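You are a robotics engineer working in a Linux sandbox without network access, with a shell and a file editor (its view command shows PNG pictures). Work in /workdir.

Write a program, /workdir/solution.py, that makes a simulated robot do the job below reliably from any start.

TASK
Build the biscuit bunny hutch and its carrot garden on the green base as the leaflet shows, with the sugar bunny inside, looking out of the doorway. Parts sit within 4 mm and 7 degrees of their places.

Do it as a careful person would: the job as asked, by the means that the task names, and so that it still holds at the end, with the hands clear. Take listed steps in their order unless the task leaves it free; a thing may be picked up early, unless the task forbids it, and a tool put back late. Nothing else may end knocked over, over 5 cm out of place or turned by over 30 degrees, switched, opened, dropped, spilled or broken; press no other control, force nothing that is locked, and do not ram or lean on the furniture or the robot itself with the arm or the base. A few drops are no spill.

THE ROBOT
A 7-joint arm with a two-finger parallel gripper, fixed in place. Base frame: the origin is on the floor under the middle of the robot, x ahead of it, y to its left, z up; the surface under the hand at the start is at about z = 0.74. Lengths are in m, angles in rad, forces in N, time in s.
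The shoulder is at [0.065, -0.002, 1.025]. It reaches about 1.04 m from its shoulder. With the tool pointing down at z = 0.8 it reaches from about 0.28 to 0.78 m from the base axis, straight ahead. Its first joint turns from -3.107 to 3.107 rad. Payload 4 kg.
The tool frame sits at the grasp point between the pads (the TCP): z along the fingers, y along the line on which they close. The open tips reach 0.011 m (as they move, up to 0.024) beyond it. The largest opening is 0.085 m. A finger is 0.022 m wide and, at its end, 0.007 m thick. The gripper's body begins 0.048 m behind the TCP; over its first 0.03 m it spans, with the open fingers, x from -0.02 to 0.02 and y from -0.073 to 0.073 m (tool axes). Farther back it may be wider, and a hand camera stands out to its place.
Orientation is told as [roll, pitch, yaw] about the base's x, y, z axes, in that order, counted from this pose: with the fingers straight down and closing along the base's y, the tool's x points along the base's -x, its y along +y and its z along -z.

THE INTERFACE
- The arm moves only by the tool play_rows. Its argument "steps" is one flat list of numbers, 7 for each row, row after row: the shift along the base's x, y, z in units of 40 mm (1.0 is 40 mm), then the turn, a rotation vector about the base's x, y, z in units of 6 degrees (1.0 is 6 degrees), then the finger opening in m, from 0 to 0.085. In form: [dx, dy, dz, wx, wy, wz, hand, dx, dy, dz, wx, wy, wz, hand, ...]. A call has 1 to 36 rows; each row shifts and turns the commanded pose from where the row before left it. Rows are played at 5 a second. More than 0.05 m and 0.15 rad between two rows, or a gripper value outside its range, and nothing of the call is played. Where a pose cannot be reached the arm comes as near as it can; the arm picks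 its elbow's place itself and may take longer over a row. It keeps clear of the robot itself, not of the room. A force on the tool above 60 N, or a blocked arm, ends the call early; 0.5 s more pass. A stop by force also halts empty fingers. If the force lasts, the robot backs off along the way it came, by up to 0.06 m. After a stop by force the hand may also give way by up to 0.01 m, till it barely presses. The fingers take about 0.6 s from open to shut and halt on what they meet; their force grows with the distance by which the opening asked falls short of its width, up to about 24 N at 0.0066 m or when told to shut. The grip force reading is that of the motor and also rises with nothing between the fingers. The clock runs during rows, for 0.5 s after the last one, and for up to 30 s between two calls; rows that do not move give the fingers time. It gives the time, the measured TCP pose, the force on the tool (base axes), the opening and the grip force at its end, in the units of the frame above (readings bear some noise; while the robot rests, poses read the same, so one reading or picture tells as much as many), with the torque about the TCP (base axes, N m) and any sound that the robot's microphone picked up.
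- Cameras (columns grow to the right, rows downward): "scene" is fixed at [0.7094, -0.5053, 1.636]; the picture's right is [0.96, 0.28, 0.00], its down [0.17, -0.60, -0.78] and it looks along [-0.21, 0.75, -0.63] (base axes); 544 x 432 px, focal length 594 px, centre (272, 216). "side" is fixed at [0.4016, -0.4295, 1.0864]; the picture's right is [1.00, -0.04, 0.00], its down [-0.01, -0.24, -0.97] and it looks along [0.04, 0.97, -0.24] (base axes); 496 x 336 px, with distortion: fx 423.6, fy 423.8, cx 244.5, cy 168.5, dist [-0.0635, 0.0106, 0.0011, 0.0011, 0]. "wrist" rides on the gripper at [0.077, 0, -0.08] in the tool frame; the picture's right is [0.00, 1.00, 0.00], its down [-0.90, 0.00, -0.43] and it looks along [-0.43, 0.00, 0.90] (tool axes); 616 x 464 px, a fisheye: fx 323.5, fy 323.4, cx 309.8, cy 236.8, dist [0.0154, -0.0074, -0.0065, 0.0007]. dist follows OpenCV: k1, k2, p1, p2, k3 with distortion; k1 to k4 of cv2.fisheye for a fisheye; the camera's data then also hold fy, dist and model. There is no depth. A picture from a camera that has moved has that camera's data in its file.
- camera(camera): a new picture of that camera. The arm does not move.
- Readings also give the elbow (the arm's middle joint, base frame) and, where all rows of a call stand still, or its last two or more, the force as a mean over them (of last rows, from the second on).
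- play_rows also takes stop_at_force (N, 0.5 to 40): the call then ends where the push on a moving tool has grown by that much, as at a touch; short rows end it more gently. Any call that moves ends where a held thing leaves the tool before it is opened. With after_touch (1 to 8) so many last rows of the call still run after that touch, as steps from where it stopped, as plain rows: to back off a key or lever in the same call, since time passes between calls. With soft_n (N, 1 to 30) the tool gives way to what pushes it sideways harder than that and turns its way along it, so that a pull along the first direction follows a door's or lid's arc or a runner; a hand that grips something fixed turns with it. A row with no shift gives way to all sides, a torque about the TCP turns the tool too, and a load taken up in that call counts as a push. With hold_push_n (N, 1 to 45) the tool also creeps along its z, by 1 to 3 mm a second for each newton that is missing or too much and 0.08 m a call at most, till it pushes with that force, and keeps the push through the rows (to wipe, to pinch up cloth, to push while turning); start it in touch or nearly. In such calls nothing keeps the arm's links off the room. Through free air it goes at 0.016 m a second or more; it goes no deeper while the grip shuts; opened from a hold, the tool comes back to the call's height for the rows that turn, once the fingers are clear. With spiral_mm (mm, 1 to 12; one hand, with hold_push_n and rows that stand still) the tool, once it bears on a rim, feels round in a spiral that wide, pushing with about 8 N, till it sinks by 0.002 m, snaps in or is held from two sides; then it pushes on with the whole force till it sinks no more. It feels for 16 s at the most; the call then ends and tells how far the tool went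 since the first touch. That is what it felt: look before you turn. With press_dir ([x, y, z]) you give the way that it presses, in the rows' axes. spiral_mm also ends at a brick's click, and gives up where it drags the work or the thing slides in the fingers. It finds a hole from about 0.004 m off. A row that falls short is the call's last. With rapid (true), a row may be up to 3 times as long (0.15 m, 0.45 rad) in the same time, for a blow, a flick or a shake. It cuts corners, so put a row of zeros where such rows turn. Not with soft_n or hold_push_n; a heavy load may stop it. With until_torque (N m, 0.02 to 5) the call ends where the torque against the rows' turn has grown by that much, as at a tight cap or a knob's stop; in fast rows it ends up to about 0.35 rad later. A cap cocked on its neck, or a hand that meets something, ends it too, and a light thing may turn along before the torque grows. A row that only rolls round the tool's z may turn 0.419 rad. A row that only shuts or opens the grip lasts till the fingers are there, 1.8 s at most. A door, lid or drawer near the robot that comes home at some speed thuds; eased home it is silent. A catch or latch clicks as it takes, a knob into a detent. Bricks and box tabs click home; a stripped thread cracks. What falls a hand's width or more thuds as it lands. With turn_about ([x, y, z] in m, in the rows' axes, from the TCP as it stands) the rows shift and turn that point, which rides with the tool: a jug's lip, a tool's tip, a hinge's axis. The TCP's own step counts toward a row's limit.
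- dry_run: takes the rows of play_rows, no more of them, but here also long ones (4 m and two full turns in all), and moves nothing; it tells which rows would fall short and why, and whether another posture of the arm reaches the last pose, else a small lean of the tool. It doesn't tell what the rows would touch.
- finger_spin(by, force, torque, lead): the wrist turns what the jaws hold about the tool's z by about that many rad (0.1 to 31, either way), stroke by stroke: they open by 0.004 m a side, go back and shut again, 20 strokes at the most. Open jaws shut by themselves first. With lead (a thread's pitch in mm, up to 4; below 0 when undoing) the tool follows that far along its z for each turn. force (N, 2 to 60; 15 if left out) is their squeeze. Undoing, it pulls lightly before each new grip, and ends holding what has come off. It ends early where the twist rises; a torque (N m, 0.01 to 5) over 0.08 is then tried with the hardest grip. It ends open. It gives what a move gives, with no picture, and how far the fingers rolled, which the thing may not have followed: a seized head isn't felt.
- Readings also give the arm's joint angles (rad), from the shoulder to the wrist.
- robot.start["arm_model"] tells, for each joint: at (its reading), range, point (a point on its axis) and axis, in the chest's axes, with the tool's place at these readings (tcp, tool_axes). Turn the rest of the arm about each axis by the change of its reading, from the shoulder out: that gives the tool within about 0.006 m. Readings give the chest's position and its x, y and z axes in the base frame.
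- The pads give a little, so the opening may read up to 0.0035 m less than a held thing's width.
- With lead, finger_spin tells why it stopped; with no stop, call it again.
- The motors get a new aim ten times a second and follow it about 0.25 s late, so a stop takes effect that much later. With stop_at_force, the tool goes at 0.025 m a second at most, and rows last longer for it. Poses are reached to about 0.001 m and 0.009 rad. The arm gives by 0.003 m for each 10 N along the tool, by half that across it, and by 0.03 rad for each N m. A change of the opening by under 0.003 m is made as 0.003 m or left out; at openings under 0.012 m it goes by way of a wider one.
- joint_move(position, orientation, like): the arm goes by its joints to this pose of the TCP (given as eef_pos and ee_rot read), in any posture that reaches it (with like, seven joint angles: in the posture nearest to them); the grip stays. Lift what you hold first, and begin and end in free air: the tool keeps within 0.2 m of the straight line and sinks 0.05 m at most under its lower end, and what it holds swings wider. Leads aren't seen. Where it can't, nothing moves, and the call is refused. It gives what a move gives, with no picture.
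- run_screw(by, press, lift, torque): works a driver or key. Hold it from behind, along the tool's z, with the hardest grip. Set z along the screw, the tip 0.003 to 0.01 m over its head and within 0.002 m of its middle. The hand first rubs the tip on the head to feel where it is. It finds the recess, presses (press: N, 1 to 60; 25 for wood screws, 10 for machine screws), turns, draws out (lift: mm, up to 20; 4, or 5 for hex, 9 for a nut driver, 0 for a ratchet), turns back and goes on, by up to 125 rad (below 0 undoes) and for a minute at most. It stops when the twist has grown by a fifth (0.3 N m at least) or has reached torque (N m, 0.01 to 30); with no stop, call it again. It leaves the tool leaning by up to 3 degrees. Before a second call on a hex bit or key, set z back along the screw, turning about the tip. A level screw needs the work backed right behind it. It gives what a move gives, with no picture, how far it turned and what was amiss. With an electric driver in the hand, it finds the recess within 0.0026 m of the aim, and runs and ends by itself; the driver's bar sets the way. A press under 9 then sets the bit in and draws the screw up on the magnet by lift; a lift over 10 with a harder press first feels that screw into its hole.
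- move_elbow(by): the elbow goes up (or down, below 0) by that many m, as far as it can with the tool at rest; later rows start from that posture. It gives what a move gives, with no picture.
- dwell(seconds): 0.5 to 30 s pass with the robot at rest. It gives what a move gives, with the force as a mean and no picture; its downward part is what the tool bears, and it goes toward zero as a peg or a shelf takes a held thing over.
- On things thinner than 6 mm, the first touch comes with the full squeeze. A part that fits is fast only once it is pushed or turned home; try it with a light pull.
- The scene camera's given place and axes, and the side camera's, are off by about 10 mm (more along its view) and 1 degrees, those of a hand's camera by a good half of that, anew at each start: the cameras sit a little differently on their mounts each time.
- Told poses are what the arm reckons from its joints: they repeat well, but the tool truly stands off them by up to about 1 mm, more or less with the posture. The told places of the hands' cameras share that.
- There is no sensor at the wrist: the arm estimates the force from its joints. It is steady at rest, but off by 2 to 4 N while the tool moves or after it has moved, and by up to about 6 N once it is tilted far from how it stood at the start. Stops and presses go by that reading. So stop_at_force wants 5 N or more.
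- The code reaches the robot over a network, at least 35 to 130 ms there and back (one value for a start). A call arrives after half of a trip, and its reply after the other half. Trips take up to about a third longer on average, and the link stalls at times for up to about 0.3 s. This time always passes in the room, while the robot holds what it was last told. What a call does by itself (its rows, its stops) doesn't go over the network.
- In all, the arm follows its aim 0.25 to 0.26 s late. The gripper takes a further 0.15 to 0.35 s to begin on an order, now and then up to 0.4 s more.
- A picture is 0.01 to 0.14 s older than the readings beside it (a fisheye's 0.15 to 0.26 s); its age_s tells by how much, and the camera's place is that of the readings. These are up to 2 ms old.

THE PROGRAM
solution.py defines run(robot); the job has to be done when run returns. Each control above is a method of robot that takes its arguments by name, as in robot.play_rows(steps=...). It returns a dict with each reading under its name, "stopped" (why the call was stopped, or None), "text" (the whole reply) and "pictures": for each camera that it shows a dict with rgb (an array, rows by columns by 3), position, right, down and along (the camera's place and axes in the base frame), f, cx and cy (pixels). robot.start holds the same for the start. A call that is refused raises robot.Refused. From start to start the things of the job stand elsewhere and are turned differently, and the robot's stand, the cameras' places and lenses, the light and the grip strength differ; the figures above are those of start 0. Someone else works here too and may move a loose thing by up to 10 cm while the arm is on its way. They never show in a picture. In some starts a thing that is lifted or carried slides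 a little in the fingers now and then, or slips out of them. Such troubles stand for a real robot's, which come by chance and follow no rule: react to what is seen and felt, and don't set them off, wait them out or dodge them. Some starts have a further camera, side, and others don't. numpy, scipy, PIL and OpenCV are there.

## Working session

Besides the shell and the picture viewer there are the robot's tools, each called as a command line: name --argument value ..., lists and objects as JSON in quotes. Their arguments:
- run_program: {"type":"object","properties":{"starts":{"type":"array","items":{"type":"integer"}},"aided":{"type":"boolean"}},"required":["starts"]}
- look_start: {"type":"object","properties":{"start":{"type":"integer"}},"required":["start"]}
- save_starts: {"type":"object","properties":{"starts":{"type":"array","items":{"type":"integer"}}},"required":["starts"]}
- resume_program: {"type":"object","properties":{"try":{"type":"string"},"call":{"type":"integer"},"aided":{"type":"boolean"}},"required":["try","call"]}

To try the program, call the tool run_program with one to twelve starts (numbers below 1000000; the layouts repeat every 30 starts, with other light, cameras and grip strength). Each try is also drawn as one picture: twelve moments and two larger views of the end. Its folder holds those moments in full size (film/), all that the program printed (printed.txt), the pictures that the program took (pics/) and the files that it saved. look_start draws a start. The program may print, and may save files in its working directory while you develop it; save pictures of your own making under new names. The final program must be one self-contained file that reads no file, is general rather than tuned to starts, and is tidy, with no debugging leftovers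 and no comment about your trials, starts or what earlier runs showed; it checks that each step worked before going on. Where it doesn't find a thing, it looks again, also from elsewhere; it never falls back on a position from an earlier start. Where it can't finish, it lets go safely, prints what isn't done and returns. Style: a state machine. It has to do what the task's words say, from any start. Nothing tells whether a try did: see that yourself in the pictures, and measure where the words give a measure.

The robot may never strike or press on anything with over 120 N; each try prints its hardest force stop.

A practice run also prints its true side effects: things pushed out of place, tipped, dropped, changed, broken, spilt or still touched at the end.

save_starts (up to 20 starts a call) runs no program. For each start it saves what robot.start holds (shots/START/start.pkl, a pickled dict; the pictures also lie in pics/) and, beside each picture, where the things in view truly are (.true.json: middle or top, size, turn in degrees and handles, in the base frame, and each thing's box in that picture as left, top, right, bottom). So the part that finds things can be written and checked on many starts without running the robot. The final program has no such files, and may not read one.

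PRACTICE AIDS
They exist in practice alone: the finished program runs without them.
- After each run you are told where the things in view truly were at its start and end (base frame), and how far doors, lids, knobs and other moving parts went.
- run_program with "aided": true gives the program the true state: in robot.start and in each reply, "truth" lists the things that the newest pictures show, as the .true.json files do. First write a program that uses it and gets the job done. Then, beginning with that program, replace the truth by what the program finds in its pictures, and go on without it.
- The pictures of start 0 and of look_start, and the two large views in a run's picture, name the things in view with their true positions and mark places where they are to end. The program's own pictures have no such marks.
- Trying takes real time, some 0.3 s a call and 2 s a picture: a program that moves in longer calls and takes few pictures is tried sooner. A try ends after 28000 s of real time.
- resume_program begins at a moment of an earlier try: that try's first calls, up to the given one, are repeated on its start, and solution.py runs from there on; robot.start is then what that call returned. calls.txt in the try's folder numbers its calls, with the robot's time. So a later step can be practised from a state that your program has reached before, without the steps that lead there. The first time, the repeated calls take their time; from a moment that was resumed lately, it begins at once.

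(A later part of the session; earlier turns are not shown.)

```bash
cd /workdir && cat src/e_parts.py src/d_search.py
```

```text
# ---------------------------------------------------------------------------------------------
# Finding things: cues that many views agree on, then the fit of a shape
# ---------------------------------------------------------------------------------------------

HUES = ("biscuit", "orange", "yellow", "pink", "leaf", "white", "wood")
CUES = HUES + ("rings", "sugar")
FINE, COARSE = 1.25 * MM, 4 * MM
LOOSE = (4, 4, 4, 12, 12, 12) * MM_DEG
PLUMB = (3, 3, 1, 0.02, 0.02, 3) * MM_DEG
SLOT_LEAN = 25 * DEG


def smooth(image, width):
    return cv2.GaussianBlur(image, (0, 0), width / FINE)


def ring_cue(rgb):
    """Thin dark lines across pale wafer."""
    closed = cv2.morphologyEx(rgb, cv2.MORPH_CLOSE, np.ones((5, 5)))
    dip = 1 - rgb.mean(-1) / (closed.mean(-1) + 1e-3)
    return np.minimum(6 * smooth(np.clip(4 * dip - 0.6, 0, 1) * likeness(closed, "wafer"), 3.5 * MM), 1)


def sugar_cue(rgb):
    """White that is shaded on a small scale, as a figure is and a tray is not."""
    white = smooth(likeness(rgb, "white"), 1 * MM)
    inside = np.clip(2 * cv2.erode(white, np.ones((3, 3))) - 0.6, 0, 1)

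    def mean(image, width):
        return smooth(image * inside, width) / (smooth(inside, width) + 1e-3)

    light = np.log(rgb.mean(-1) + 0.1)
    return np.minimum(12 * mean(np.abs(mean(light, 1.2 * MM) - mean(light, 6 * MM)), 3 * MM), 1) * white


class Volume:
    """A grid over the table that holds, for each cue, the share of the views that show it there."""

    def __init__(self, frame, low, high, views, ignored=()):
        level, margin = 15 * MM, 0.05
        self.plan = Plan(frame, low, high, COARSE)
        fine = Plan(frame, np.subtract(low, margin), np.add(high, margin), FINE)
        rows, columns = self.plan.cells.shape[:2]
        total = np.zeros((len(CUES) + 1, 30, rows, columns), np.float32)
        for view in views:
            rgb, seen = fine.lay(view, level, ignored)
            cues = [smooth(likeness(rgb, hue), 1.5 * MM) for hue in HUES] + [ring_cue(rgb), sugar_cue(rgb), 1]
            images = [(cue * seen).astype(np.float32) for cue in cues]
            eye = carry(inverse(frame), view.eye)
            for layer in range(total.shape[1]):
                scale = (eye[2] - level) / max(eye[2] - layer * COARSE, 1e-3)
                warp = np.c_[np.eye(2) * COARSE * scale, eye[:2] + (self.plan.low - eye[:2]) * scale - fine.low] / FINE
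                for sums, image in zip(total, images):
                    sums[layer] += cv2.warpAffine(image, warp, (columns, rows),
                                                  flags=cv2.INTER_LINEAR | cv2.WARP_INVERSE_MAP)
        self.cues = dict(zip(CUES, total[:-1] / np.maximum(total[-1] + 0.5, 2.5)))
        self.cues["baked"] = np.minimum(self.cues["biscuit"] + self.cues["pink"], 1)

    def scores(self, kind, T):
        """For each cell, how well a thing's signs are met when it has pose T from that cell."""
        product = 1.0
        for cue, points, allowance in kind.signs_at(T):
            layers, pad = self.cues[cue], 60
            rows, columns = layers.shape[1:]
            total = np.zeros((rows + 2 * pad, columns + 2 * pad), np.float32)
            for x, y, z in np.round(carry(T, points) / COARSE).astype(int):
                total[pad - y:pad - y + rows, pad - x:pad - x + columns] += layers[np.clip(z, 0, len(layers) - 1)]
            product = product * (total[pad:-pad, pad:-pad] / len(points) + allowance) / (1 + allowance)
        return product

    def score_at(self, kind, T):
        """How well a thing's signs are met when it has pose T."""
        local = inverse(self.plan.frame) @ T
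        column, row = np.round((local[:2, 3] - self.plan.low) / COARSE).astype(int)
        scores = self.scores(kind, shift(*-local[:2, 3]) @ local)
        return scores[row, column] if 0 <= row < len(scores) and 0 <= column < scores.shape[1] else 0.0

    def candidates(self, kind, rests, known):
        """The poses, for one way to rest, at which the cues speak for a kind of thing; scored, the likeliest first."""
        cells = self.plan.cells
        ground = np.zeros(cells.shape[:2])
        for shape, T in known:
            if shape.flat:
                ground[lies_within(carry(self.plan.frame, np.dstack([cells, ground + MM])), [(shape, T)])] = shape.high[2]
        footprint = np.ptp(carry(rests[0], kind.shape.corners), axis=0)[:2].max()
        poses, scores = [], []
        for level in np.unique(ground):
            borne = ndimage.maximum_filter(ground == level, int(footprint / 2 / COARSE))
            for T in (shift(z=level) @ rest for rest in rests):
                if carry(T, kind.shape.corners)[:, 2].min() > -MM and (level == 0 or not kind.shape.flat):
                    poses.append(T)
                    scores.append(self.scores(kind, T) * borne)
        if not poses:
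            return []
        best, which = np.max(scores, 0), np.argmax(scores, 0)
        found = [(best[y, x], self.plan.frame @ shift(*cells[y, x]) @ poses[which[y, x]])
                 for y, x in np.argwhere((best == ndimage.maximum_filter(best, 5)) & (best > kind.faintest))]
        return sorted((entry for entry in found if not lies_within(kind.centre(entry[1]), known)), key=lambda entry: -entry[0])


def core(shape, colour, most=40):
    """Points spread through a shape's solids of one colour."""
    grid = np.stack(np.meshgrid(*(np.arange(np.ceil(a / MM), b / MM) * MM for a, b in zip(shape.low, shape.high))), -1)
    points = grid.reshape(-1, 3)
    depth = np.min([solid.distance(points) for solid in shape.solids if solid.colour == colour], 0)
    points = points[depth < max(0.6 * depth.min(), -2.5 * MM)]
    chosen = [points[0]]
    gaps = np.inf
    while len(chosen) < most:
        gaps = np.minimum(gaps, np.linalg.norm(points - chosen[-1], axis=1))
        if gaps.max() < COARSE:
            break
        chosen.append(points[gaps.argmax()])
    return np.array(chosen)


def lean_of(T):
    """How far a panel leans about its bottom edge."""
    return float(np.arctan2(T[2, 1], T[2, 2]))


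def leaned_in_slot(T, lean):
    """A panel's pose once it has rocked to this lean."""
    return T @ turned_about(pose(), (0, 0, 6 * MM), (lean - lean_of(T), 0, 0))


def resting(shape, lean, yaws, sunk=0, spin=0):
    """A shape's poses about a point of the ground: spun on its face, leaned, at these yaws, sunk by so many mm."""
    leaned = turn(x=lean * DEG) @ turn(y=spin * DEG) @ shift(z=-shape.middle[2])
    lift = -carry(leaned, shape.corners)[:, 2].min() - sunk * MM
    return [shift(z=lift) @ turn(z=yaw * DEG) @ leaned for yaw in yaws]


class Kind:
    """A kind of thing, how it is recognised and, if it is a part, how it is held.

    signs: cues, each with the points (mm) that should show it and how far it may be missing
    rests: the ways in which it usually rests, as resting() takes them; falls: those after a fall
    play: how far (mm, degrees) the thing may be off such a rest, along and about its own axes
    faintest, least: the lowest score of its signs, and the lowest agreement of its outline
    twins: the turns after which it looks the same
    """

    def __init__(self, name, shape, count, signs, rests, play, faintest=0.2, least=0.2, falls=(), twins=(), grasps=()):
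        self.name, self.shape, self.count, self.faintest, self.least = name, shape, count, faintest, least
        self.signs = [(cue, core(shape, cue) if points is None else np.multiply(points, MM), allowance)
                      for cue, points, allowance in signs]
        self.rests, self.falls = ([resting(shape, *way) for way in ways] for ways in (rests, falls))
        self.play, self.clear = np.multiply(play, MM_DEG), 1.4 * least
        self.twins, self.is_round = twins, len(twins) > 2
        self.grasps = sorted(grasps, key=lambda grasp: grasp.cost)

    def centre(self, T):
        return carry(T, self.shape.middle)

    def signs_at(self, T):
        return self.signs

    def refine(self, T, views, others, play=None):
        """The best fitting pose near T, and the agreement of the views with it."""
        views = views_of(self.centre(T), views)
        if play is None:
            play = self.play if tilt(T) < 5 * DEG else np.maximum(self.play, LOOSE)
        if self.is_round:
            play = np.r_[play[:5], 0.1 * DEG]
        fitted = fit(self.shape, T, views, play, others, (8, 5, 3, 2))
        better = self.second_guess(T, fitted, views, others)
        if better is not fitted:
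            fitted = fit(self.shape, better, views, play * np.repeat([0.5, 1], 3), others, (3, 3, 2, 2))
        return fitted, agreement(self.shape, fitted, views, others)[0]

    def search(self, T, views, others, play=None):
        """The same, for a thing that may have stirred since it was at T."""
        best = T, 0.0
        for start in self.variants(T):
            if best[1] < self.clear:
                best = max(best, self.refine(start, views, others, play), key=lambda found: found[1])
        return best

    def second_guess(self, start, fitted, views, others):
        """A better start, for kinds whose outline can mislead a fit."""
        return fitted

    def variants(self, T):
        """The poses that a thing last known at T may well have taken by itself."""
        return [T]

    def near_misses(self, T):
        """The poses in which a thing may come to rest after a fall over its place T."""
        return self.variants(T)

    def telltale(self, T, views):
        """0 to 1: how clearly the views show what the outline alone doesn't tell."""
        return 0.0

    def is_evident(self, T, views, share):
        """Whether views from all round show enough, besides this share of the outline, to go by."""
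        return True


class PanelKind(Kind):
    def refine(self, T, views, others, play=None):
        """Left to itself a panel can't rest at a slight lean: if it fits about as well upright, it is upright."""
        fitted, share = super().refine(T, views, others, play)
        if play is None and tilt(fitted) < 6 * DEG:
            upright = shift(*self.centre(fitted)) @ turn(z=heading(fitted)) @ shift(*-self.shape.middle)
            return max((fitted, 0.85 * share), super().refine(upright, views, others, PLUMB), key=lambda found: found[1])
        return fitted, share

    def variants(self, T):
        """A panel may lean to either side of its slot."""
        if tilt(T) > SLOT_LEAN:
            return [T]
        return [T] + [leaned_in_slot(T, lean * DEG) for lean in (0, -4, 4, -8, 8, -12, 12, -17, 17, -22, 22)]

    def near_misses(self, T):
        """It may also stand on a corner in its slot."""
        spun = [self.spun(T, side * degrees) for side in (-1, 1) for degrees in (12, 25, 38)]
        return self.variants(T) + [shift(z=T[2, 3] - carry(S, self.shape.corners)[:, 2].min()) @ S for S in spun]

    def spun(self, T, degrees):
        """A panel's pose after a turn within its own plane."""
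        return T @ turned_about(pose(), self.shape.middle, (0, degrees * DEG, 0))


class WallKind(PanelKind):
    WINDOW = [(x, z) for x in (-12, 0, 12) for z in range(27, 47, 3)] + [(x, z) for x in range(-9, 10, 3) for z in (25.3, 47.4)]

    def second_guess(self, start, fitted, views, others):
        """The outline is nearly square; the iced window tells which edge is the top."""
        poses = [fitted] + [self.spun(fitted, degrees) for degrees in (90, 180, 270)]
        white, seen = np.zeros((2, len(poses)))
        for view, (i, T) in itertools.product(views, enumerate(poses)):
            facing = unit(view.eye - self.centre(T)) @ T[:3, 1]
            points = carry(T, [(x * MM, np.sign(facing) * 3 * MM, z * MM) for x, z in self.WINDOW])
            pixels = view.project(points)
            weights = facing ** 2 * view.sample(pixels, view.unblocked) * ~hidden(view.eye, points, others)
            red, blue = hue_of(view.sample(pixels))
            white[i] += weights @ np.clip(1.2 + blue - red, 0, 1)
            seen[i] += weights.sum()
        scores = white / (seen + 3) + (0.06, 0, 0, 0)
        return poses[scores.argmax()] if seen.min() > 5 else fitted


class FenceKind(PanelKind):
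    def second_guess(self, start, fitted, views, others):
        """Only its small pickets tell the top of a fence that lies."""
        if tilt(fitted) < SLOT_LEAN:
            return fitted
        other = fit(self.shape, self.spun(fitted, 180), views, LOOSE, others, (4, 3, 2))
        return max(fitted, other, key=lambda T: agreement(self.shape, T, views, others))


class DoorwayKind(PanelKind):
    def telltale(self, T, views):
        """The pale rack shows through the doorway."""
        points = carry(T, [(x * MM, 0, z * MM) for x in (-12, -4, 4, 12) for z in range(20, 46, 5)])
        view = max(views_of(points[0], views), key=lambda view: abs(unit(view.eye - points[0]) @ T[:3, 1])
                   / length(view.eye - points[0]), default=views[0])
        red, blue = hue_of(view.sample(view.project(points)))
        return np.mean(red - blue < 0.45)


class RoofKind(Kind):
    def signs_at(self, T):
        """From below it is plain biscuit."""
        return self.signs if T[2, 2] > 0.5 else [("baked", self.signs[0][1] - 3 * MM * UP, 0)]


class RollKind(Kind):
    def second_guess(self, start, fitted, views, others):
        """The rings repeat, so a fit may be off by one."""
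        return max([fitted, fitted @ shift(z=-12 * MM), fitted @ shift(z=12 * MM)],
                   key=lambda T: agreement(self.shape, T, views, others))

    def near_misses(self, T):
        """It may lie on either roof, against the knob."""
        across = np.cross(UP, T[:3, 2])
        return [shift(*across * side * 21 * MM - UP * 6 * MM) @ turned_about(T, T[:3, 3], UP * yaw * DEG) @ shift(z=slid * MM)
                for side in (-1, 1) for yaw in (-10, 0, 10) for slid in (-18, 0, 18)] + [T]


class CarrotKind(Kind):
    def second_guess(self, start, fitted, views, others):
        """One that lies fits nearly as well end for end."""
        if tilt(fitted) < 70 * DEG:
            return fitted
        other = fit(self.shape, turned_about(fitted, carry(fitted, (0, 0, 17.5 * MM)), UP * np.pi), views, LOOSE, others, (4, 3, 2))
        return max(fitted, other, key=lambda T: agreement(self.shape, T, views, others))

    def near_misses(self, T):
        """It may lean in its hole."""
        return [T] + [T @ turned_about(pose(), (0, 0, 10 * MM), ray_toward(bearing * DEG, np.pi / 2) * 16 * DEG)
                      for bearing in range(0, 360, 45)]


class BunnyKind(Kind):
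    def refine(self, T, views, others, play=None):
        """White on white, a fit may well end inside a rack."""
        fitted, share = super().refine(T, views, others, play)
        sunk = clearance([(self.shape, fitted)], [thing for thing in others if thing[0] is not BASE], MM) < -4.5 * MM
        return fitted, share / 3 if sunk and play is None else share

    def search(self, T, views, others, play=None):
        """Short of a good fit, it tries all the ways to rest with the body or the head at the same spot."""
        fits = [self.refine(T, views, others, play)]
        if play is None and fits[0][1] < 0.42:
            body, head, nearest = 17 * MM * UP, 31 * MM * UP, views_of(self.centre(T), views, 4)
            spot = np.r_[carry(T, body)[:2], max(TABLE, carry(T, self.shape.corners)[:, 2].min())]
            starts = [shift(*spot) @ shift(*-carry(rest, point)[:2]) @ rest for way in self.rests + self.falls
                      for point, first in ((body, 0), (head, 1)) for rest in way[first::2]]
            rough = [fit(self.shape, start, nearest, 2 * LOOSE, others, (10, 6, 3)) for start in starts]
            rough.sort(key=lambda start: -agreement(self.shape, start, nearest, others)[0])
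            fits += [self.refine(start, views, others) for start in rough[:5]]
        return max(fits, key=lambda found: found[1] + self.telltale(found[0], views) / 2)

    def second_guess(self, start, fitted, views, others):
        """The outline is nearly round; the face tells the way that the bunny looks."""
        def moves(most):
            steps = np.arange(-most, most + 1, 1.5) * MM
            return np.array([shift(x, y) for x in steps for y in steps])[:, None] @ [turn(z=yaw * DEG) for yaw in range(0, 360, 10)]

        poses = np.vstack([start @ moves(9 if tilt(start) < 5 * DEG else 4.5), fitted @ moves(4.5)]).reshape(-1, 4, 4)
        scores = face_evidence(poses, views)
        return poses[scores.argmax()] if scores.max() > 0.5 else fitted

    def telltale(self, T, views):
        return np.clip(face_evidence(T[None], views_of(self.centre(T), views))[0] / 4, 0, 0.3)

    def is_evident(self, T, views, share):
        """Much else is white, so the face has to show unless the bunny lies on it."""
        return face_evidence(T[None], views)[0] > 0.5 or (T[2, 1] > 0.5 and share > 0.32)


def face_evidence(poses, views):
    """For each pose, how much the views show the bunny's pink ears and dark eyes where they should."""
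    def shown(view, points, normal):
        pixels = view.project(np.einsum("nij,kj->nki", poses[:, :3, :3], np.multiply(points, MM)) + poses[:, None, :3, 3])
        facing = (unit(view.eye - poses[:, :3, 3]) * (poses[:, :3, :3] @ unit(normal))).sum(1)
        return view.sample(pixels), np.clip(2 * facing - 0.2, 0, 1) * view.sample(pixels[:, 0], view.unblocked)

    total = np.zeros(len(poses))
    for view, x in itertools.product(views, (-4.3, 4.3)):
        rgb, weight = shown(view, [(x, -2.2, 39.5), (x, -2.2, 43), (x, -2.2, 46.5), (0, -12.2, 29)], (0, -1, 0.15))
        ear = likeness(rgb, "rose").mean(1)
        around = carry(turn(-0.3, 0, x / 9), [(0, 0, 0), (2.8, 0.4, 0), (-2.8, 0.4, 0), (0, 0.4, 2.8), (0, 0.4, -2.8)])
        rgb, sideways = shown(view, around + (x, -10.8, 32.1), (x / 9, -0.85, 0.3))
        light, fur = rgb.mean(-1), likeness(rgb[:, 1:], "white").mean(1)
        eye = np.clip(4 * (1 - light[:, 0] / (np.sort(light[:, 1:], 1)[:, 1] + 1e-3)), 0, 1)
        total += weight * (ear * fur - 0.15) + sideways * (eye * fur - 0.2) / 2
    return total


def views_of(point, views, most=7):
    """The nearest of the views that show a point."""
    views = [view for view in views if view.sample(view.project(point[None]), view.unblocked)[0] > 0.5]
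    return sorted(views, key=lambda view: length(view.eye - point))[:most]


def lies_within(points, things):
    """Whether points are in the box around one of the things."""
    margin = np.array([4, 4, 0]) * MM
    return np.any([(np.abs(carry(inverse(T), points) - shape.middle) < (shape.high - shape.low) / 2 + margin).all(-1)
                   for shape, T in things], 0)


def recognise(volume, kind, count, views, known, crowd=(), hints=(), refuted=(), fallen=False):
    """Up to so many things of a kind, apart from the things known and clear of a crowd: poses and agreements.

    Hints are scored poses that are worth a try in any case; refuted are points where a close look found none.
    """
    def merit(entry):
        score, T, share = entry
        return score / 2 + share + kind.telltale(T, views) - sum(length(kind.centre(T) - spot) < 25 * MM for spot in refuted) / 8

    taken = [thing for thing in known if thing[0] is not ROOF or kind.shape is ROOF or not fallen]
    starts = [(score, T) for score, T in hints if score > kind.faintest]
    ways = kind.rests + kind.falls * fallen
    for rank, rests in enumerate(ways):
        usual, spots = rank == 0, []
        for score, T in volume.candidates(kind, rests, taken):
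            tried = sum(length(kind.centre(T) - spot) < 30 * MM for spot in spots)
            if tried <= usual and len(spots) < (count + 2) * (1 + usual + usual * fallen):
                if clearance([(kind.shape, T)], crowd, 6 * MM) >= (-3 if fallen else 6) * MM:
                    spots.append(kind.centre(T))
                    starts.append((score, T))
    fits = [(score, *kind.refine(T, views, known)) for score, T in starts]
    spots = []
    for score, T in sorted(starts, key=lambda start: -start[0]) if fallen else ():
        if len(spots) < 3 and all(length(kind.centre(T) - spot) > 30 * MM for spot in spots):
            spots.append(kind.centre(T))
            fits.append((score, *kind.search(T, views, known)))
    fits.sort(key=merit, reverse=True)
    recognise.log = [(round(a, 2), T, round(s, 2)) for s, T, a in fits]  #DEV
    found = []
    for _, T, share in fits:
        if share > kind.least and not lies_within(kind.centre(T), taken + [(kind.shape, other) for other, _ in found]):
            found.append((T, share))
    return found[:count]


# ---------------------------------------------------------------------------------------------
# Finding the flat things: the base, the racks, the tray and the leaflets
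# ---------------------------------------------------------------------------------------------

class Plan:
    """A level grid in some frame, on which pictures are laid out as seen from above."""

    def __init__(self, frame, low, high, pitch):
        self.frame, self.low, self.pitch = frame, np.array(low, float), pitch
        self.cells = np.stack(np.meshgrid(*(np.arange(a, b, pitch) for a, b in zip(low, high))), -1)

    def lay(self, view, height, ignored=()):
        """A view's colours at the cells, taken at this height, and 1 where it sees them past the things ignored."""
        pixels = view.project(carry(self.frame, np.dstack([self.cells, np.full(self.cells.shape[:2], height)])))
        return view.sample(pixels), view.sample(pixels, view.apart_from(ignored))

    def chart(self, views, height, measure):
        """The mean, over the views that see each cell, of a measure of its colour; 0 if none does."""
        total, count = 0.0, 0.0
        for view in views:
            rgb, seen = self.lay(view, height)
            total, count = total + measure(rgb) * seen, count + seen
        return (total / np.maximum(count, 0.5)).astype(np.float32)

    def best_match(self, chart, pattern, yaws):
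        """Where a pattern of weighted outlines suits the chart best: the score (to 1) and the pose."""
        size = int(max(np.linalg.norm(outline, axis=1).max() for outline, _ in pattern) * MM / self.pitch) + 2
        best = (-np.inf, None)
        for yaw in yaws:
            stencil = np.zeros((2 * size + 1, 2 * size + 1), np.float32)
            for outline, weight in pattern:
                corners = np.asarray(outline) @ turn(z=yaw)[:2, :2].T * MM / self.pitch + size
                cv2.fillPoly(stencil, [np.round(corners * 16).astype(np.int32)], weight, shift=4)
            scores = cv2.filter2D(chart, -1, stencil / np.abs(stencil).sum(), borderType=cv2.BORDER_CONSTANT)
            cell = np.unravel_index(scores.argmax(), scores.shape)
            if scores[cell] > best[0]:
                best = (scores[cell], self.frame @ shift(*self.cells[cell]) @ turn(z=yaw))
        return best


BASE_PATTERN = ([(rectangle(0, 0, 296, 172), -1), (rectangle(0, 0, 256, 132), 1)]
                + [(outline, -2) for outline in SLOTS])


def spot_base(view, middle, half, pitch):
    """The pose within a square at which one view looks most like the base, and the score."""
    plan = Plan(shift(*middle[:2], TABLE), (-half, -half), (half, half), pitch)
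    chart = plan.chart([view], 16 * MM, lambda rgb: 2 * likeness(rgb, "green") - 1)
    return plan.best_match(chart, BASE_PATTERN, np.arange(0, 360, 4) * DEG)
```

```bash
cd /workdir && sed -n 262,321p src/g_kit.py; cat src/f_arm.py
```

```text
        kind, others = part.kind, self.things(part)
        goal = min((self.goal(part.place) @ twin for twin in kind.twins), key=lambda T: length(offset(T, part.T)[3:]))
        T, share = kind.refine(goal, part.views, others, SEATED)
        fits = [(T, 1.2 * share)] + [kind.refine(start, part.views, others) for start in [part.T, *kind.near_misses(goal)]]
        T, share = max(fits, key=lambda found: found[1])
        _note("   examine %.2f %.2f" % (fits[0][1], max(s for _, s in fits[1:])), _r(offset(goal, T)), _true(part, T))  #DEV
        if share > 0.7 * kind.least:
            part.T = T
        return share > 0.7 * kind.least

    def move_base(self, base):
        for part in self.parts:
            if part.place is not None:
                part.T = base @ inverse(self.base) @ part.T
        self.base = base

    def confirm_base(self, views, load=None):
        """Fits the base to fresh views; tells whether they show it where it was."""
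        others = self.things(load)[1:]
        base = fit(BASE, self.base, views, BASE_DRIFT, others, (6, 4, 3, 2))
        share = agreement(BASE, base, views, others)
        _note("   base %.2f %d" % share, _r(offset(self.base, base)))  #DEV
        if share[0] > 0.2:
            self.move_base(base)
        return share[0] > 0.2

    def find_base_again(self, views):
        """Follows the base if it has been moved."""
        if not self.confirm_base(views):
            base = max((spot_base(view, self.base[:3, 3], 0.3, 3 * MM) for view in views[:4]), key=lambda found: found[0])[1]
            self.move_base(fit(BASE, base, views, LEVEL * MM_DEG, reaches=(16, 16, 10, 6, 4, 3, 2)))

    def missing(self):
        """For each kind of part, how many have not been found."""
        return {kind: kind.count - sum(part.kind is kind for part in self.parts) for kind in PART_KINDS}

    def take_stock(self, views, load=None):
        """Finds the fixtures and the loose parts anew: first those that clearly rest as usual, then the others."""
        volume = whole = Volume(self.base, *WORK_AREA, views)
        loose = [part for part in self.parts if part.place is None and part is not load]
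        self.fixtures, self.parts = [], [part for part in self.parts if part not in loose]
        for kind in FIXTURE_KINDS:
            self.fixtures += [(kind.shape, T) for T, _ in recognise(volume, kind, kind.count, views, self.things(load))]
        for fallen in (False, True):
            wanted = [(kind, count) for kind, count in self.missing().items() if count]
            if fallen and wanted:
                volume = Volume(self.base, *WORK_AREA, views, [part.thing for part in self.parts if part is not load])
            for kind, count in wanted:
                crowd = self.on_base(OUT_OF_BOUNDS)
                if kind is BUNNIES:
                    crowd += [part.thing for part in self.parts if part.kind in PANEL_KINDS and part.place is None]
                goals = [self.goal(place) for place in PLACES if place.kind is kind and not self.part_at(place)]
                hints = [part.T for part in loose if part.kind is kind]
                if fallen:
                    goals = [T for goal in goals for T in kind.near_misses(goal)]
                    hints = [T for hint in hints for T in kind.variants(hint)]
                hints = [(whole.score_at(kind, T), T) for T in goals + hints]
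                found = recognise(volume, kind, count, views, self.things(load), crowd, hints, self.refuted[kind], fallen)
                self.parts += [Part(kind, T) for T, share in found
                               if fallen or (share > kind.clear and kind.is_evident(T, views, share))]


# ---------------------------------------------------------------------------------------------
# The arm
# ---------------------------------------------------------------------------------------------

SHOULDER = np.array([0.06, 0.0, 1.025])
UPPER_ARM, FOREARM, HAND = 0.4208, 0.3143, 0.3095
NEAREST, FARTHEST = 0.33, 0.729
DOWN = pose(np.diag([-1.0, 1.0, -1.0]))
CAMERA = shift(0.077, 0, -0.08) @ turn(y=-25.4 * DEG) @ turn(z=90 * DEG)


def wrist_of(T):
    return T[:3, 3] - HAND * T[:3, 2]


def posture(T):
    """With the elbow up: the wrist's distance from the shoulder, its bend and its roll."""
    to, axis = wrist_of(T) - SHOULDER, T[:3, 2]
    span, hinge = length(to), unit([-to[1], to[0], 0])
    dip = np.arccos(np.clip((span ** 2 + FOREARM ** 2 - UPPER_ARM ** 2) / (2 * span * FOREARM), -1, 1))
    forearm = carry(turn(*hinge * dip), to / span)
    joint = np.cross(forearm, axis)
    side = 1.0 if joint @ hinge >= 0 else -1.0
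    x, y = side * joint @ T[:3, :2]
    return span, side * np.arctan2(length(joint), forearm @ axis), np.arctan2(x, -y)


def reachable(T):
    span, bend, roll = posture(T)
    return NEAREST - 0.01 < span < FARTHEST + 0.002 and abs(bend) < 2.0 and abs(roll) < 2.85


def within_reach(T, pivot=None):
    """T, leaned about a point (its own origin if none) by as little as brings it within reach."""
    pivot = T[:3, 3] if pivot is None else pivot
    hand, arm = wrist_of(T) - pivot, SHOULDER - pivot
    a, b, span = length(hand), length(arm), length(hand - arm)
    angles = [np.arccos(np.clip((a * a + b * b - s * s) / (2 * a * b), -1, 1))
              for s in (span, np.clip(span, NEAREST, FARTHEST))]
    return turned_about(T, pivot, unit(np.cross(hand, arm)) * (angles[0] - angles[1]))


def leaned(T, pivot, most):
    """T, leaned sideways about a point till it is just within reach; None if that takes too much."""
    angles = np.linspace(-most, most, 81)
    angles = angles[np.argsort(np.abs(angles))]
    turns = angles[:, None] * unit(np.cross(T[:3, 1], UP))
    wrists = pivot + Rotation.from_rotvec(turns).apply(wrist_of(T) - pivot)
    near = np.flatnonzero(np.linalg.norm(wrists - SHOULDER, axis=1) <= FARTHEST)
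    return turned_about(T, pivot, turns[near[0]]) if len(near) else None


def raised(T, height):
    return shift(z=height) @ T


def lookout(bearing):
    """A pose high over the table."""
    return turn(z=bearing) @ shift(0.44, 0, TABLE + 0.4) @ turn(z=-60 * DEG) @ DOWN


def looking_at(point, ray, bearing, distance):
    """The tool pose, turned toward a bearing, whose camera sees a point along a ray."""
    T = turn(z=bearing) @ DOWN
    T = turn(*rotation_vector(T @ CAMERA @ upright_on(ray @ (T @ CAMERA)[:3, :3]) @ inverse(T @ CAMERA))) @ T
    T[:3, 3] = point - carry(T @ CAMERA, (0, 0, distance))
    return within_reach(T, point)


def ray_toward(bearing, slant):
    """The direction that is slanted from straight down toward a bearing."""
    return np.array([np.sin(slant) * np.cos(bearing), np.sin(slant) * np.sin(bearing), -np.cos(slant)])


def line(A, B, stride, swing=0.12):
    """Poses from A (left out) straight to B, at most a stride and a swing apart."""
    travel, spin = B[:3, 3] - A[:3, 3], rotation_vector(B @ inverse(A))
    n = max(1, int(np.ceil(max(length(travel) / stride, length(spin) / swing))))
    return [pose((turn(*spin * i / n) @ A)[:3, :3], A[:3, 3] + travel * i / n) for i in range(1, n + 1)]


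def bearing_of(T):
    return float(np.arctan2(*(wrist_of(T) - SHOULDER)[1::-1]))


def sweep_to(A, B, roll=None, pace=(0, 1), stride=0.035):
    """Poses from A to B that turn the wrist, now at this roll, the way that its range allows.

    With no roll given it takes the shorter way. The turn is made between the two shares of the travel in pace.
    """
    leans = [upright_on(-T[:3, 2]) for T in (A, B)]
    yaws = [heading(inverse(lean) @ T @ DOWN) for lean, T in zip(leans, (A, B))]
    wanted = 0.0 if roll is None else posture(B)[2] - roll + wrap(bearing_of(B) - bearing_of(A))
    spin = wanted + wrap(yaws[1] - yaws[0] - wanted)
    first, last = (rotation_vector(lean) for lean in leans)
    travel, poses = B[:3, 3] - A[:3, 3], []
    for start, end, before, after in ((0, pace[0], 0, 0), (*pace, 0, 1), (pace[1], 1, 1, 1)):
        swing = (abs(spin) + length(last - first)) * (after - before)
        n = int(np.ceil(max(length(travel) * (end - start) / stride, swing / 0.13, after - before)))
        for gone, turned in np.linspace((start, before), (end, after), n + 1)[1:]:
            poses.append(shift(*A[:3, 3] + travel * gone) @ turn(*first + (last - first) * turned)
                         @ turn(z=yaws[0] + spin * turned) @ DOWN)
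    return poses


class Interrupted(Exception):
    """A move ended early."""


class Dropped(Interrupted):
    """What the fingers held has slipped out."""


class Arm:
    """The robot's controls in terms of tool poses."""

    def __init__(self, robot):
        self.robot = robot
        self.read(robot.start)
        self.opening = min(self.gap, WIDE_OPEN)

    def read(self, reply):
        self.T = pose(Rotation.from_euler("xyz", reply["ee_rot"]).as_matrix(), reply["eef_pos"]) @ DOWN
        self.gap, self.grip = reply["finger_gap"], reply["grip_force"]
        waist, _, _, _, twist, bend, self.roll = reply["joint angles"]
        self.is_contorted = abs(waist - bearing_of(self.T)) > 1.6 or abs(twist) > 2 or bend < -0.9

    def rows(self, poses):
        rows, last = [], self.T
        for goal in poses:
            for T in line(last, goal, 0.045, 0.145):
                rows.append([*(T[:3, 3] - last[:3, 3]) / 0.04, *rotation_vector(T @ inverse(last)) / (6 * DEG),
                             self.opening])
                last = T
        return np.array(rows)

    def play(self, poses, **options):
        """Goes through the poses; tells why it stopped early, if it did."""
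        rows = self.rows(poses)
        for i in range(0, len(rows), 36):
            reply = self.robot.play_rows(steps=rows[i:i + 36].ravel().tolist(), **options)
            self.read(reply)
            if reply["stopped"] and "left the tool" in reply["stopped"]:
                raise Dropped(reply["stopped"])
            if reply["stopped"]:
                return reply["stopped"]
        return None

    def follow(self, poses):
        """Goes through the poses and comes to rest at the last."""
        stopped = self.play([*poses, poses[-1]])
        if stopped or not self.is_at(poses[-1], 6 * MM, 3 * DEG):
            raise Interrupted(stopped or "the arm fell short")

    def is_at(self, T, distance, angle):
        miss = offset(self.T, T)
        return length(miss[:3]) < distance and length(miss[3:]) < angle

    def settle(self, T, grasp=pose()):
        """Goes straight to a pose nearby, as exactly as the arm can; with a grasp, it minds the held part's foot."""
        foot = inverse(grasp)[:3, 3]
        for _ in range(3):
            if length(carry(T, foot) - carry(self.T, foot)) > 0.35 * MM or not self.is_at(T, MM, 0.3 * DEG):
                self.follow(line(self.T, T, 15 * MM))

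    def feel(self, poses, force):
        """Goes slowly through the poses; tells whether a touch ended the move."""
        return bool(self.play(poses, stop_at_force=force))

    def back_off(self, height, force):
        """Goes up by feel, and eases the wrist if it is rolled to its end."""
        easing = turn(z=self.roll - np.clip(self.roll, -2.85, 2.85))
        self.feel(line(self.T, within_reach(raised(self.T, height)) @ easing, 5 * MM), force)

    def straighten(self, T):
        """Goes by the joints to an upright pose in free air, and comes there with the elbow up."""
        angles = Rotation.from_matrix((T @ DOWN)[:3, :3]).as_euler("xyz")
        self.read(self.robot.joint_move(position=T[:3, 3].tolist(), orientation=angles.tolist(),
                                        like=[bearing_of(T), 0.2, 0.0, 1.3, 0.0, 1.6, float(posture(T)[2])]))

    def set_opening(self, opening):
        self.opening = float(np.clip(opening, 0, WIDE_OPEN))
        self.play([self.T] * 4)

    def snap(self):
        """A wrist picture, and the fingers as they stand in it."""
        return self.robot.camera(camera="wrist")["pictures"]["wrist"], [(fingers(self.gap), self.T)]
```

```bash
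cd /workdir && cat dev/ed.py dev/dv.py dev/t58.py dev/t59.py dev/ov.sh dev/show.sh dev/t61.py dev/t66.py dev/wrap.py
```

```text
import glob
def sub(f,a,b,n=1):
    f=glob.glob('/workdir/src/%s_*.py'%f)[0] if len(f)==1 else f
    s=open(f).read(); assert s.count(a)>=1,(f,a); assert n==0 or s.count(a)==1,('many',f,a); open(f,'w').write(s.replace(a,b))
def between(f,a,b,new):
    f=glob.glob('/workdir/src/%s_*.py'%f)[0] if len(f)==1 else f
    s=open(f).read(); i=s.index(a); j=s.index(b,i+1) if b else len(s); open(f,'w').write(s[:i]+new+s[j:])
import glob,pickle,sys,time,json
for _f in sorted(glob.glob('/workdir/src/[a-y]_*.py')): exec(compile(open(_f).read(),_f,'exec'))
from PIL import Image,ImageDraw
np.set_printoptions(linewidth=200,precision=2,suppress=True)
def loadlog(run,tags=None):
    L=pickle.load(open(f'/workdir/runs/{run}/log.pkl','rb'))
    w=np.median([View(l['pic']).white for l in L[:13] if l['cam']=='wrist'],0)
    V=[]
    for l in L:
        v=View(l['pic'],w,[(fingers(l['gap']),pose(l['R'],l['p']))]) if l['cam']=='wrist' else View(l['pic']); v.tool=pose(l['R'],l['p']) if l['cam']=='wrist' else None; v.tag=l['tag']; v.truth=l['truth']; v.rgb=l['pic']['rgb']; V.append(v)
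    return V
def tpose(t,z=None):
    return shift(t['centre'][0],t['centre'][1],t['foot_top_z'][0] if z is None else z)@turn(z=t['yaw']*DEG)
def draw(view,items,others=(),sc=4,pad=14,size=None,gain=1.0,meas=True,full=False):
    O=[Outline(s,T,view,others) for s,T in items]
    allp=np.vstack([view.project(carry(T,s.corners)) for s,T in items])
    lo=np.maximum(allp.min(0)-pad,0).astype(int); hi=np.minimum(allp.max(0)+pad,view.size).astype(int)
    if full or (hi<=lo+4).any(): lo=np.array([0,0]);hi=view.size
    if size: sc=size/max(hi-lo)
    im=Image.fromarray(np.clip(view.image*210*gain,0,255).astype(np.uint8)).crop((*lo,*hi)).resize(tuple(((hi-lo)*sc).astype(int)),Image.BICUBIC); d=ImageDraw.Draw(im)
    for o in O:
        if not len(o.span): continue
        uv=(view.project(o.points)-lo+0.5)*sc; m,s=o.measure(2)
        for (x,y),mm,ss in zip(uv,m,s):
            d.rectangle([x-.8,y-.8,x+.8,y+.8],fill=(0,255,255) if (ss>0.3 and abs(mm)<1.3) or not meas else (0,0,255))
    return im
def tile(ims,f,cols=3):
    w=max(i.size[0] for i in ims);h=max(i.size[1] for i in ims);W=Image.new('RGB',(w*cols,h*((len(ims)+cols-1)//cols)))
    for j,im in enumerate(ims): W.paste(im,((j%cols)*w,(j//cols)*h))
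    W.save('/workdir/view/'+f)
def calibrated(run,n=13):
    V=loadlog(run); t=[t for t in V[0].truth if t['name']=='garden base'][0]; T,M=calibrate(tpose(t),V[:n])
    for v in V[n:]:
        if v.tool is not None: v.T=v.told@M
    return V,T,M
def rect(view,T,xr,yr,res=0.12,grid=10,y=0,gain=1.0,plane='xz'):
    xs=np.arange(xr[0],xr[1],res); ys=np.arange(yr[1],yr[0],-res); X,Y=np.meshgrid(xs,ys)
    P=np.stack([X,0*X+y,Y] if plane=='xz' else [X,Y,0*X+y],-1)*MM; uv=view.project(carry(T,P)).astype(np.float32)
    im=cv2.remap(view.rgb,uv[...,0],uv[...,1],cv2.INTER_CUBIC); im=Image.fromarray(np.clip(im*1.5*gain,0,255).astype(np.uint8)); d=ImageDraw.Draw(im)
    for x in np.arange(np.ceil(xr[0]/grid),xr[1]/grid)*grid:
        d.text(((x-xr[0])/res-6,0),'%d'%x,fill=(255,255,0))
        for y in np.arange(np.ceil(yr[0]/grid),yr[1]/grid)*grid:
            a,b=(x-xr[0])/res,(yr[1]-y)/res; d.line([a-2,b,a+2,b],fill=(0,255,255)); d.line([a,b-2,a,b+2],fill=(0,255,255))
    for y in np.arange(np.ceil(yr[0]/grid),yr[1]/grid)*grid: d.text((0,(yr[1]-y)/res-5),'%d'%y,fill=(255,255,0))
    return im
def tf(V,name):
    out=[]
    for v in V:
        for t in (v.truth or []):
            if t['name']==name and not any(t['centre']==u['centre'] for u in out): out.append(t)
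    return out
SC=np.array([MM,MM,MM,DEG,DEG,DEG])
def rundir(run):
    return run if run.startswith('/') else sorted(glob.glob(f'/workdir/runs/*{run}'))[-1]
def tool_of(r): return pose(Rotation.from_euler("xyz", r["ee_rot"]).as_matrix(), r["eef_pos"]) @ DOWN
def loadcalls(run):
    d=rundir(run); L=pickle.load(open(d+'/calls.pkl','rb')); out=[]; last=L['start']; n=0
    for name,kw,r in L['calls']:
        if not isinstance(r,dict): continue
        if 'eef_pos' in r: last=r
        if name=='camera':
            for c,p in r['pictures'].items(): out.append((c,p,tool_of(last),last['finger_gap'],r.get('truth')))
    files={c:sorted(glob.glob(d+f'/pics/*_{c}.png'),key=lambda f:int(f.split('/')[-1].split('_')[0]))[1:] for c in ('wrist','scene','side')}
    res=[]
    for c,p,tool,gap,truth in out:
        f=files[c].pop(0); res.append(dict(cam=c,pic=p,file=f,tool=tool,gap=gap,truth=truth,n=int(f.split('/')[-1].split('_')[0])))
    return L,res
def mkview(l,white=None):
    p=dict(l['pic']); p['rgb']=np.array(Image.open(l['file']).convert('RGB'))
    v=View(p,white,[(fingers(l['gap']),l['tool'])]) if l['cam']=='wrist' else View(p)
    v.tool=l['tool'] if l['cam']=='wrist' else None; v.gap=l['gap']
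    v.truth=l['truth']; v.rgb=p['rgb']; v.n=l['n']; return v
def survey(run,n=12,skip=0):
    L,P=loadcalls(run); P=[p for p in P if p['cam']=='wrist'][skip:skip+n]
    w=np.median([mkview(p).white for p in P],0); V=[mkview(p,w) for p in P]
    truth=L['start']['truth']; t=[t for t in truth if t['name']=='garden base'][0]
    B,M=calibrate(tpose(t),V); return V,B,M,truth
SHAPES={'garden base':BASE,'window gable':WINDOW_GABLE,'doorway gable':DOORWAY_GABLE,'biscuit wall':WALL,'sugar fence':FENCE,'marzipan carrot':CARROT,'biscuit roof':ROOF,'wafer roll':ROLL,'sugar bunny':BUNNY}
def truth_pose(t):
    if t['name']=='wafer roll': return shift(*t['centre'])@turn(z=t['yaw']*DEG)@turn(x=90*DEG)
    return tpose(t)
def anysurvey(run):
    import os
    if run[:3] in('013','015'): return survey(run,13,1)
    if os.path.exists(rundir(run)+'/calls.pkl'): return survey(run)
    V,B,M=calibrated(rundir(run).split('/')[-1]); return V[:13],B,M,V[0].truth
RUNS=['start%d'%i for i in range(100,110)]
OLD=['008_start0','008_start7','008_start9','008_start13','009_start5','009_start14']
KD={k.name:k for k in PART_KINDS}
class Run:
    def __init__(s,run):
        s.dir=rundir(run); s.L,s.P=loadcalls(run); s.snaps=s.L['snaps']
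        cams=[i+1 for i,c in enumerate(s.L['calls']) if c[0]=='camera']; s.pic=dict(zip(cams,s.P))
        s.views=[x for x in s.snaps if x['what']=='view']; s.last=s.snaps[-1]
    def view(s,x):
        v=mkview(s.pic[x['call']],s.last['white']); v.T=v.told@s.last['mount']; v.snap=x; return v
    def scene(s,x):
        sc=Scene(x['base']); sc.fixtures=[(FIXTURE_KINDS[i].shape,T) for i,T in x['fixtures']]
        for n,T,pl in x['parts']:
            p=Part(KD[n],T); p.place=None if pl is None else PLACES[pl]; sc.parts.append(p)
        return sc
    def held(s,x): return x['parts'][x['part']] if x['grasp'] is not None else None
def surveys(R):
    out=[];cur=None
    for x in R.snaps:
        if x['what']=='state':
            if cur: out.append((cur,x))
            cur=[] if x['state']=='survey' else None
        elif cur is not None: cur.append(x)
    return [([R.view(x) for x in xs],after) for xs,after in out]
# re-run take_stock on recorded surveys: run:index
exec(open('/workdir/dev/dv.py').read())
def redo(R,views,after,verbose=True):
    before=views[0].snap; sc=R.scene(before if before['parts'] else dict(after,parts=[])); sc.base=after['base']
    t0=time.process_time(); sc.take_stock(views); s=''
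    for k in PART_KINDS:
        ts=list({tuple(t['centre']):t for v in views for t in v.truth if t['name']==k.name}.values())
        ps=[p for p in sc.parts if p.kind is k]
        if len(ps)<k.count: s+=' MISSING %s'%k.name[-6:]
        for p in ps:
            if p.place is None and ts:
                t=min(ts,key=lambda t:length(p.centre-t['centre'])); e=length(p.centre-t['centre'])*1e3
                dt=abs(tilt(p.T)/DEG-t['tilt']) if k is not ROLLS else 0
                if e>4 or dt>6 or (p.is_askew and verbose): s+=' %s e%.0f t%.0f/%d'%(k.name[-6:],e,tilt(p.T)/DEG,t['tilt'])
    return sc,s+' (%.0fs)'%(time.process_time()-t0)
if __name__=='__main__':
  for arg in sys.argv[1:]:
    run,*ix=arg.split(':'); R=Run(run); S=surveys(R)
    for i in map(int,ix[0].split(',')) if ix else range(len(S)):
        if i<len(S) and len(S[i][0])>10: print(run[-3:],i,S[i][1]['call'],redo(R,*S[i])[1],flush=True)
exec(open('/workdir/dev/t58.py').read().split("if __name__")[0])
_rec=recognise; name=sys.argv[1]; LOG=[]
def recognise(volume,kind,*a):
    out=_rec(volume,kind,*a)
    if name in kind.name: LOG.append((kind,recognise.log,volume))
    return out
ims=[]
for arg in sys.argv[2:]:
    run,i=arg.split(':'); R=Run(run); views,after=surveys(R)[int(i)]; LOG.clear(); sc,s=redo(R,views,after); K=LOG[0][0]; B=inverse(sc.base)
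    ts=list({tuple(t['centre']):t for v in views for t in v.truth if t['name']==K.name}.values())
    t=max(ts,key=lambda t:min([length(p.centre-t['centre']) for p in sc.parts if p.kind is K]+[9])); c=np.array(t['centre'])
    print(arg,s,'true',(carry(B,c)*1e3).round(),t['tilt'],t['yaw'])
    for _,log,vol in LOG:
        f=lambda e:'%.2f/%.2f e%.0f t%.0f'%(e[0],e[2],length(K.centre(e[1])-c)*1e3,tilt(e[1])/DEG)+(' f%.1f'%face_evidence(e[1][None],views_of(K.centre(e[1]),views))[0] if K is BUNNIES else '')
        print('  ',len(log),'; '.join(map(f,log[:3])),'|| near:','; '.join([f(e) for e in log if length(K.centre(e[1])-c)<.02][:4]))
    if K is BUNNIES and t['tilt']<3:
        T=tpose(t); T2,sh=K.refine(T,views,sc.things(next((p for p in sc.parts if p.kind is K),None))); print('   from truth %.2f'%sh,'cue %.2f %.2f'%(LOG[0][2].score_at(K.signs,T),LOG[-1][2].score_at(K.signs,T)),'face %.1f'%face_evidence(T2[None],views_of(c,views))[0],(offset(T,T2)/MM_DEG).round())
    for v in views_of(c,views)[:3]:
        u=v.project(c[None])[0]; r=min(.06/length(v.eye-c)*323,150)
        ims.append(Image.fromarray(np.clip(v.image*210,0,255).astype(np.uint8)).crop((u[0]-r,u[1]-r,u[0]+r,u[1]+r)).resize((200,200),Image.BICUBIC))
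tile(ims,'a_%s.png'%name,6 if len(ims)>3 else 3)
#!/bin/sh
for r in /workdir/runs/$1*; do printf "== %s: " ${r#*start}; grep -E "SETBACK|FORCED|^reseat" $r/dev.txt | sed -e 's/ *SETBACK //' -e 's/the //g' -e 's/marzipan //; s/biscuit //; s/sugar //; s/wafer //' -e 's/forced: held.*//' -e 's/stopped in row [0-9]*: //' -e 's/held thing left.*/SLIP/' -e 's/^reseat.*/reseat/' -e 's/is not yet in its place/staged/; s/there is no \(.*\) to be had/no \1/; s/cannot be taken/stuck/; s/  */ /g' | cut -c1-50 | grep . | uniq -c | awk '{n=$1; $1=""; printf "%s%s;", $0, (n>1?" x" n:"")}' | cut -c1-${2:-330}; done
#!/bin/sh
# show.sh run pattern before after
sed -e 's/  */ /g' -e 's/ cpu[0-9]*//' -e 's/\[ /[/g' -e 's/\. / /g' -e 's/\.\]/]/g' -e 's/stopped in row//' /workdir/runs/*$1/dev.txt | grep -m${5:-1} -B${3:-12} -A${4:-12} -E "$2" | cut -c1-125 | awk '/^ /{printf "%s |", $0; next}{printf "\n%s:", $0}'; echo
# which of the modelled falls have a route
exec(open('/workdir/dev/dv.py').read())
F=pickle.load(open('/workdir/dev/falls.pkl','rb'))
def one(i):
    x=F[i]; sc=Run.scene(None,x); p=sc.parts[x['part']]; pl=PLACES[x['place']]; t0=time.process_time()
    a,to=plan_route(sc,p,pl); r='none' if a is None else 'direct' if to is pl else 'stage'
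    if a is None and 'in_the_way' in globals() and in_the_way(sc,p,pl): r='clear'
    return i,p.kind.name,r,time.process_time()-t0,(carry(inverse(sc.base),p.centre)*1e3).round(),(inverse(sc.base)@p.T)[2,:3].round(2)
if __name__=='__main__':
    from multiprocessing import Pool
    names=[a for a in sys.argv[1:] if a!='-v']
    I=[i for i,x in enumerate(F) if not names or x['parts'][x['part']][0].split()[-1] in names]
    with Pool(2) as P: res=P.map(one,I,1)
    pickle.dump(res,open('/workdir/dev/routes.pkl','wb'))
    for k in KD:
        rs=[r for r in res if r[1]==k]
        if rs: print(k,{w:sum(r[2]==w for r in rs) for w in('direct','stage','clear','none')},'max %.0fs'%max(r[3] for r in rs))
        if '-v' in sys.argv:
            for r in rs:
                if r[2]=='none': print('  ',r[0],r[4],r[5])
exec(open('/workdir/dev/dv.py').read())
def one(job):
    run,i=job; R=Run(run); S=surveys(R)
    if i>=len(S): return ''
    views,after=S[i]; sc=R.scene(after); vol=Volume(sc.base,*WORK_AREA,views); K=FIXTURE_KINDS[4]
    known=[(BASE,sc.base)]+[f for f in sc.fixtures if f[0] is not BOTTLE]
    recognise(vol,K,12,views,known); out=[];seen=[]
    for a,T,s in recognise.log:
        c=carry(inverse(sc.base),T[:3,3])*1e3
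        if all(length(c-o)>25 for o in seen): seen.append(c); out.append('%d,%d:%.2f/%.2f'%(*c[:2],s,a))
    return '%s:%d '%(run[-3:],i)+' '.join(out)
if __name__=='__main__':
    from multiprocessing import Pool
    jobs=[(a.split(':')[0],int(i)) for a in sys.argv[1:] for i in a.split(':')[1].split(',')]
    with Pool(2) as P: print('\n'.join(filter(None,P.map(one,jobs,1))))


import pickle as _pickle, time as _time, traceback as _tb
_run = run
_LOG = open("dev.txt", "w")
_SNAPS = []
_LIMIT = 99
class _Stop(Exception): pass
np.set_printoptions(linewidth=200, precision=1, suppress=True)
def _note(*a):
    _LOG.write(" ".join(str(x) for x in a) + "\n"); _LOG.flush()
def _r(v): return (np.asarray(v) / MM_DEG).round(1) + 0.0
def _snap(job):
    sc = job.scene
    return dict(call=len(PROXY.calls), state=_state.now, white=job.white, mount=job.mount, tool=job.arm.T, gap=job.arm.gap, grasp=job.grasp and job.grasp.T,
                base=sc and sc.base, part=sc and job.part in sc.parts and sc.parts.index(job.part), place=job.place and PLACES.index(job.place) if job.place in PLACES else None,
                parts=sc and [(p.kind.name, p.T, PLACES.index(p.place) if p.place in PLACES else None) for p in sc.parts],
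                fixtures=sc and [([k.shape for k in FIXTURE_KINDS].index(s), T) for s, T in sc.fixtures])
def _state(job, state):
    _state.now, _state.job = state.__name__, job
    if _state.now == "pick": _FAULT.arm(job)
    if _state.now == "choose" and sum(p.place is not None for p in job.scene.parts) >= _LIMIT: raise _Stop()
    _SNAPS.append(dict(_snap(job), what="state"))
    _note("%s %s [%d] t%.0f cpu%.0f" % (state.__name__, job.part.kind.name if job.part and state.__name__ == "locate" else "", len(PROXY.calls), PROXY.time, _time.process_time()))
def _true(part, T=None):
    T = part.T if T is None else T
    ts = [t for t in PROXY.truth or [] if t["name"] == part.kind.name]
    if not ts: return ""
    c = part.kind.centre(T); t = min(ts, key=lambda t: length(c - t["centre"]))
    half = 360 if part.kind is BUNNIES else 180
    dy = 0 if part.kind is CARROTS else (heading(T) / DEG - t["yaw"] + half / 2) % half - half / 2
    return "err %s y%.0f t%.0f/%d" % (((c - t["centre"]) / MM).round(0) + 0.0, dy, tilt(T) / DEG, t["tilt"])
def _seen(job, view):
    _SNAPS.append(dict(_snap(job), what="view"))
    if job.load: _note("     held", _true(job.part))
def _off(sc, part, place, goal, angle):
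    d = (part.centre - part.kind.centre(goal)) @ sc.base[:3, :3]
    if length(d) < 0.02: _note("   off %s" % place.name, _r(np.r_[d, angle, 0, 0])[:4])
def _plan(job, a):
    b, c = Stop(job.scene, job.part, job.target).stance(a.grasp)
    _note("   plan %.1f+%.1f to %s slant %.0f/%.0f lean %.1f/%.1f open %.0f roll %.1f/%.1f" % (a.cost, c, job.target.name, 180 - tilt(a.held) / DEG, 180 - tilt(b.held) / DEG, a.lean / DEG, b.lean / DEG, a.opening / MM, posture(a.held)[2], posture(b.held)[2]))
def _confirmed(scene, part, T, share, last):
    _note("   fit %s %.2f %.2f" % (part.kind.name[-6:], share, last), _r(offset(part.T, T)), _true(part, T), "face %.1f" % face_evidence(T[None], part.views)[0] if part.kind is BUNNIES else "")
def _stock(job, views):
    sc = job.scene; truth = PROXY.all
    s = "   stock fix %s" % "".join(str(sum(sh is k.shape for sh, _ in sc.fixtures)) for k in FIXTURE_KINDS)
    for k in PART_KINDS:
        ps = [p for p in sc.parts if p.kind is k]; ts = [t for t in truth.get(k.name, [])]
        s += " %s:%s" % (k.name[-4:], ",".join("%.0f" % (min(length(p.centre - t["centre"]) for t in ts) / MM) if ts else "?" for p in ps if p.place is None))
    _note(s, "door", [round(float(DOORWAY_GABLES.telltale(p.T, views)), 2) for p in sc.parts if p.kind in PANEL_KINDS[:2]])
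_DROP = {}
class _Fault:
    """Practice only: opens the fingers in mid-carry to exercise the recovery."""
    rng = at = None; count = 0
    def arm(s, job):
        if s.rng is None: s.rng = np.random.default_rng(int(abs(job.mount[:3, 3]).sum() * 1e9) + _DROP.get("seed", 0))
        p = _DROP.get(job.part.kind.name.split()[-1], 0)
        s.at = s.rng.random() if s.rng.random() < p and s.count < _DROP.get("most", 3) and job.target in PLACES and not getattr(s, "just", False) else None
        s.just = s.at is not None
    def rows(s, kw):
        job = getattr(_state, "job", None)
        if s.at is None or _state.now != "carry_over" or not job.load: return False
        rows = np.reshape(kw["steps"], (-1, 7)).copy(); i = int(s.at * max(len(rows) - 3, 1))
        rows[i:, 6] = min(job.grasp.width + .007, .085); rows = np.vstack([rows[:i + 3], [[0] * 6 + [rows[-1, 6]]] * 3])
        kw["steps"] = rows.ravel().tolist(); s.at = None; s.count += 1
        _note("   FORCED", job.part.kind.name, i); return True
_FAULT = _Fault()
class _Proxy:
    def __init__(s, robot):
        s.robot, s.start, s.Refused, s.calls = robot, robot.start, robot.Refused, []
        s.truth, s.time, s.all = robot.start.get("truth"), 0, {}
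    def __getattr__(s, name):
        def call(**kw):
            forced = name == "play_rows" and _FAULT.rows(kw)
            try: reply = getattr(s.robot, name)(**kw)
            except s.robot.Refused as e:
                s.calls.append((name, kw, e.args)); _note("REFUSED", name, e); raise
            if forced: reply = dict(reply, stopped="forced: the held thing left the tool")
            slim = dict(reply); slim["pictures"] = {c: {k: v for k, v in p.items() if k != "rgb"} for c, p in (reply.get("pictures") or {}).items()}
            s.calls.append((name, kw, slim)); s.time = reply.get("time", s.time)
            if name == "camera" and reply.get("truth"):
                s.truth = reply["truth"]
                for t in s.truth: s.all.setdefault(t["name"], []).append(t); s.all[t["name"]] = s.all[t["name"]][-60:]
            text = reply.get("text", "")
            if name != "dry_run" and reply.get("stopped") and ("stop_at_force" not in kw or "left" in reply["stopped"]): _note("     STOP", len(s.calls), reply["stopped"][:140])
            elif name != "dry_run" and reply.get("stopped"): _note("     stop", reply["stopped"][:60])
            for l in text.split("\n"):
                if "sound" in l or "heard" in l: _note("     SOUND", l[:120])
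            return reply
        return call
def run(robot):
    global PROXY
    PROXY = _Proxy(robot)
    try: _run(PROXY)
    except _Stop: pass
    except Exception:
        _note(_tb.format_exc()); raise
    finally:
        _pickle.dump(dict(start=robot.start, calls=PROXY.calls, snaps=_SNAPS), open("calls.pkl", "wb"))
```

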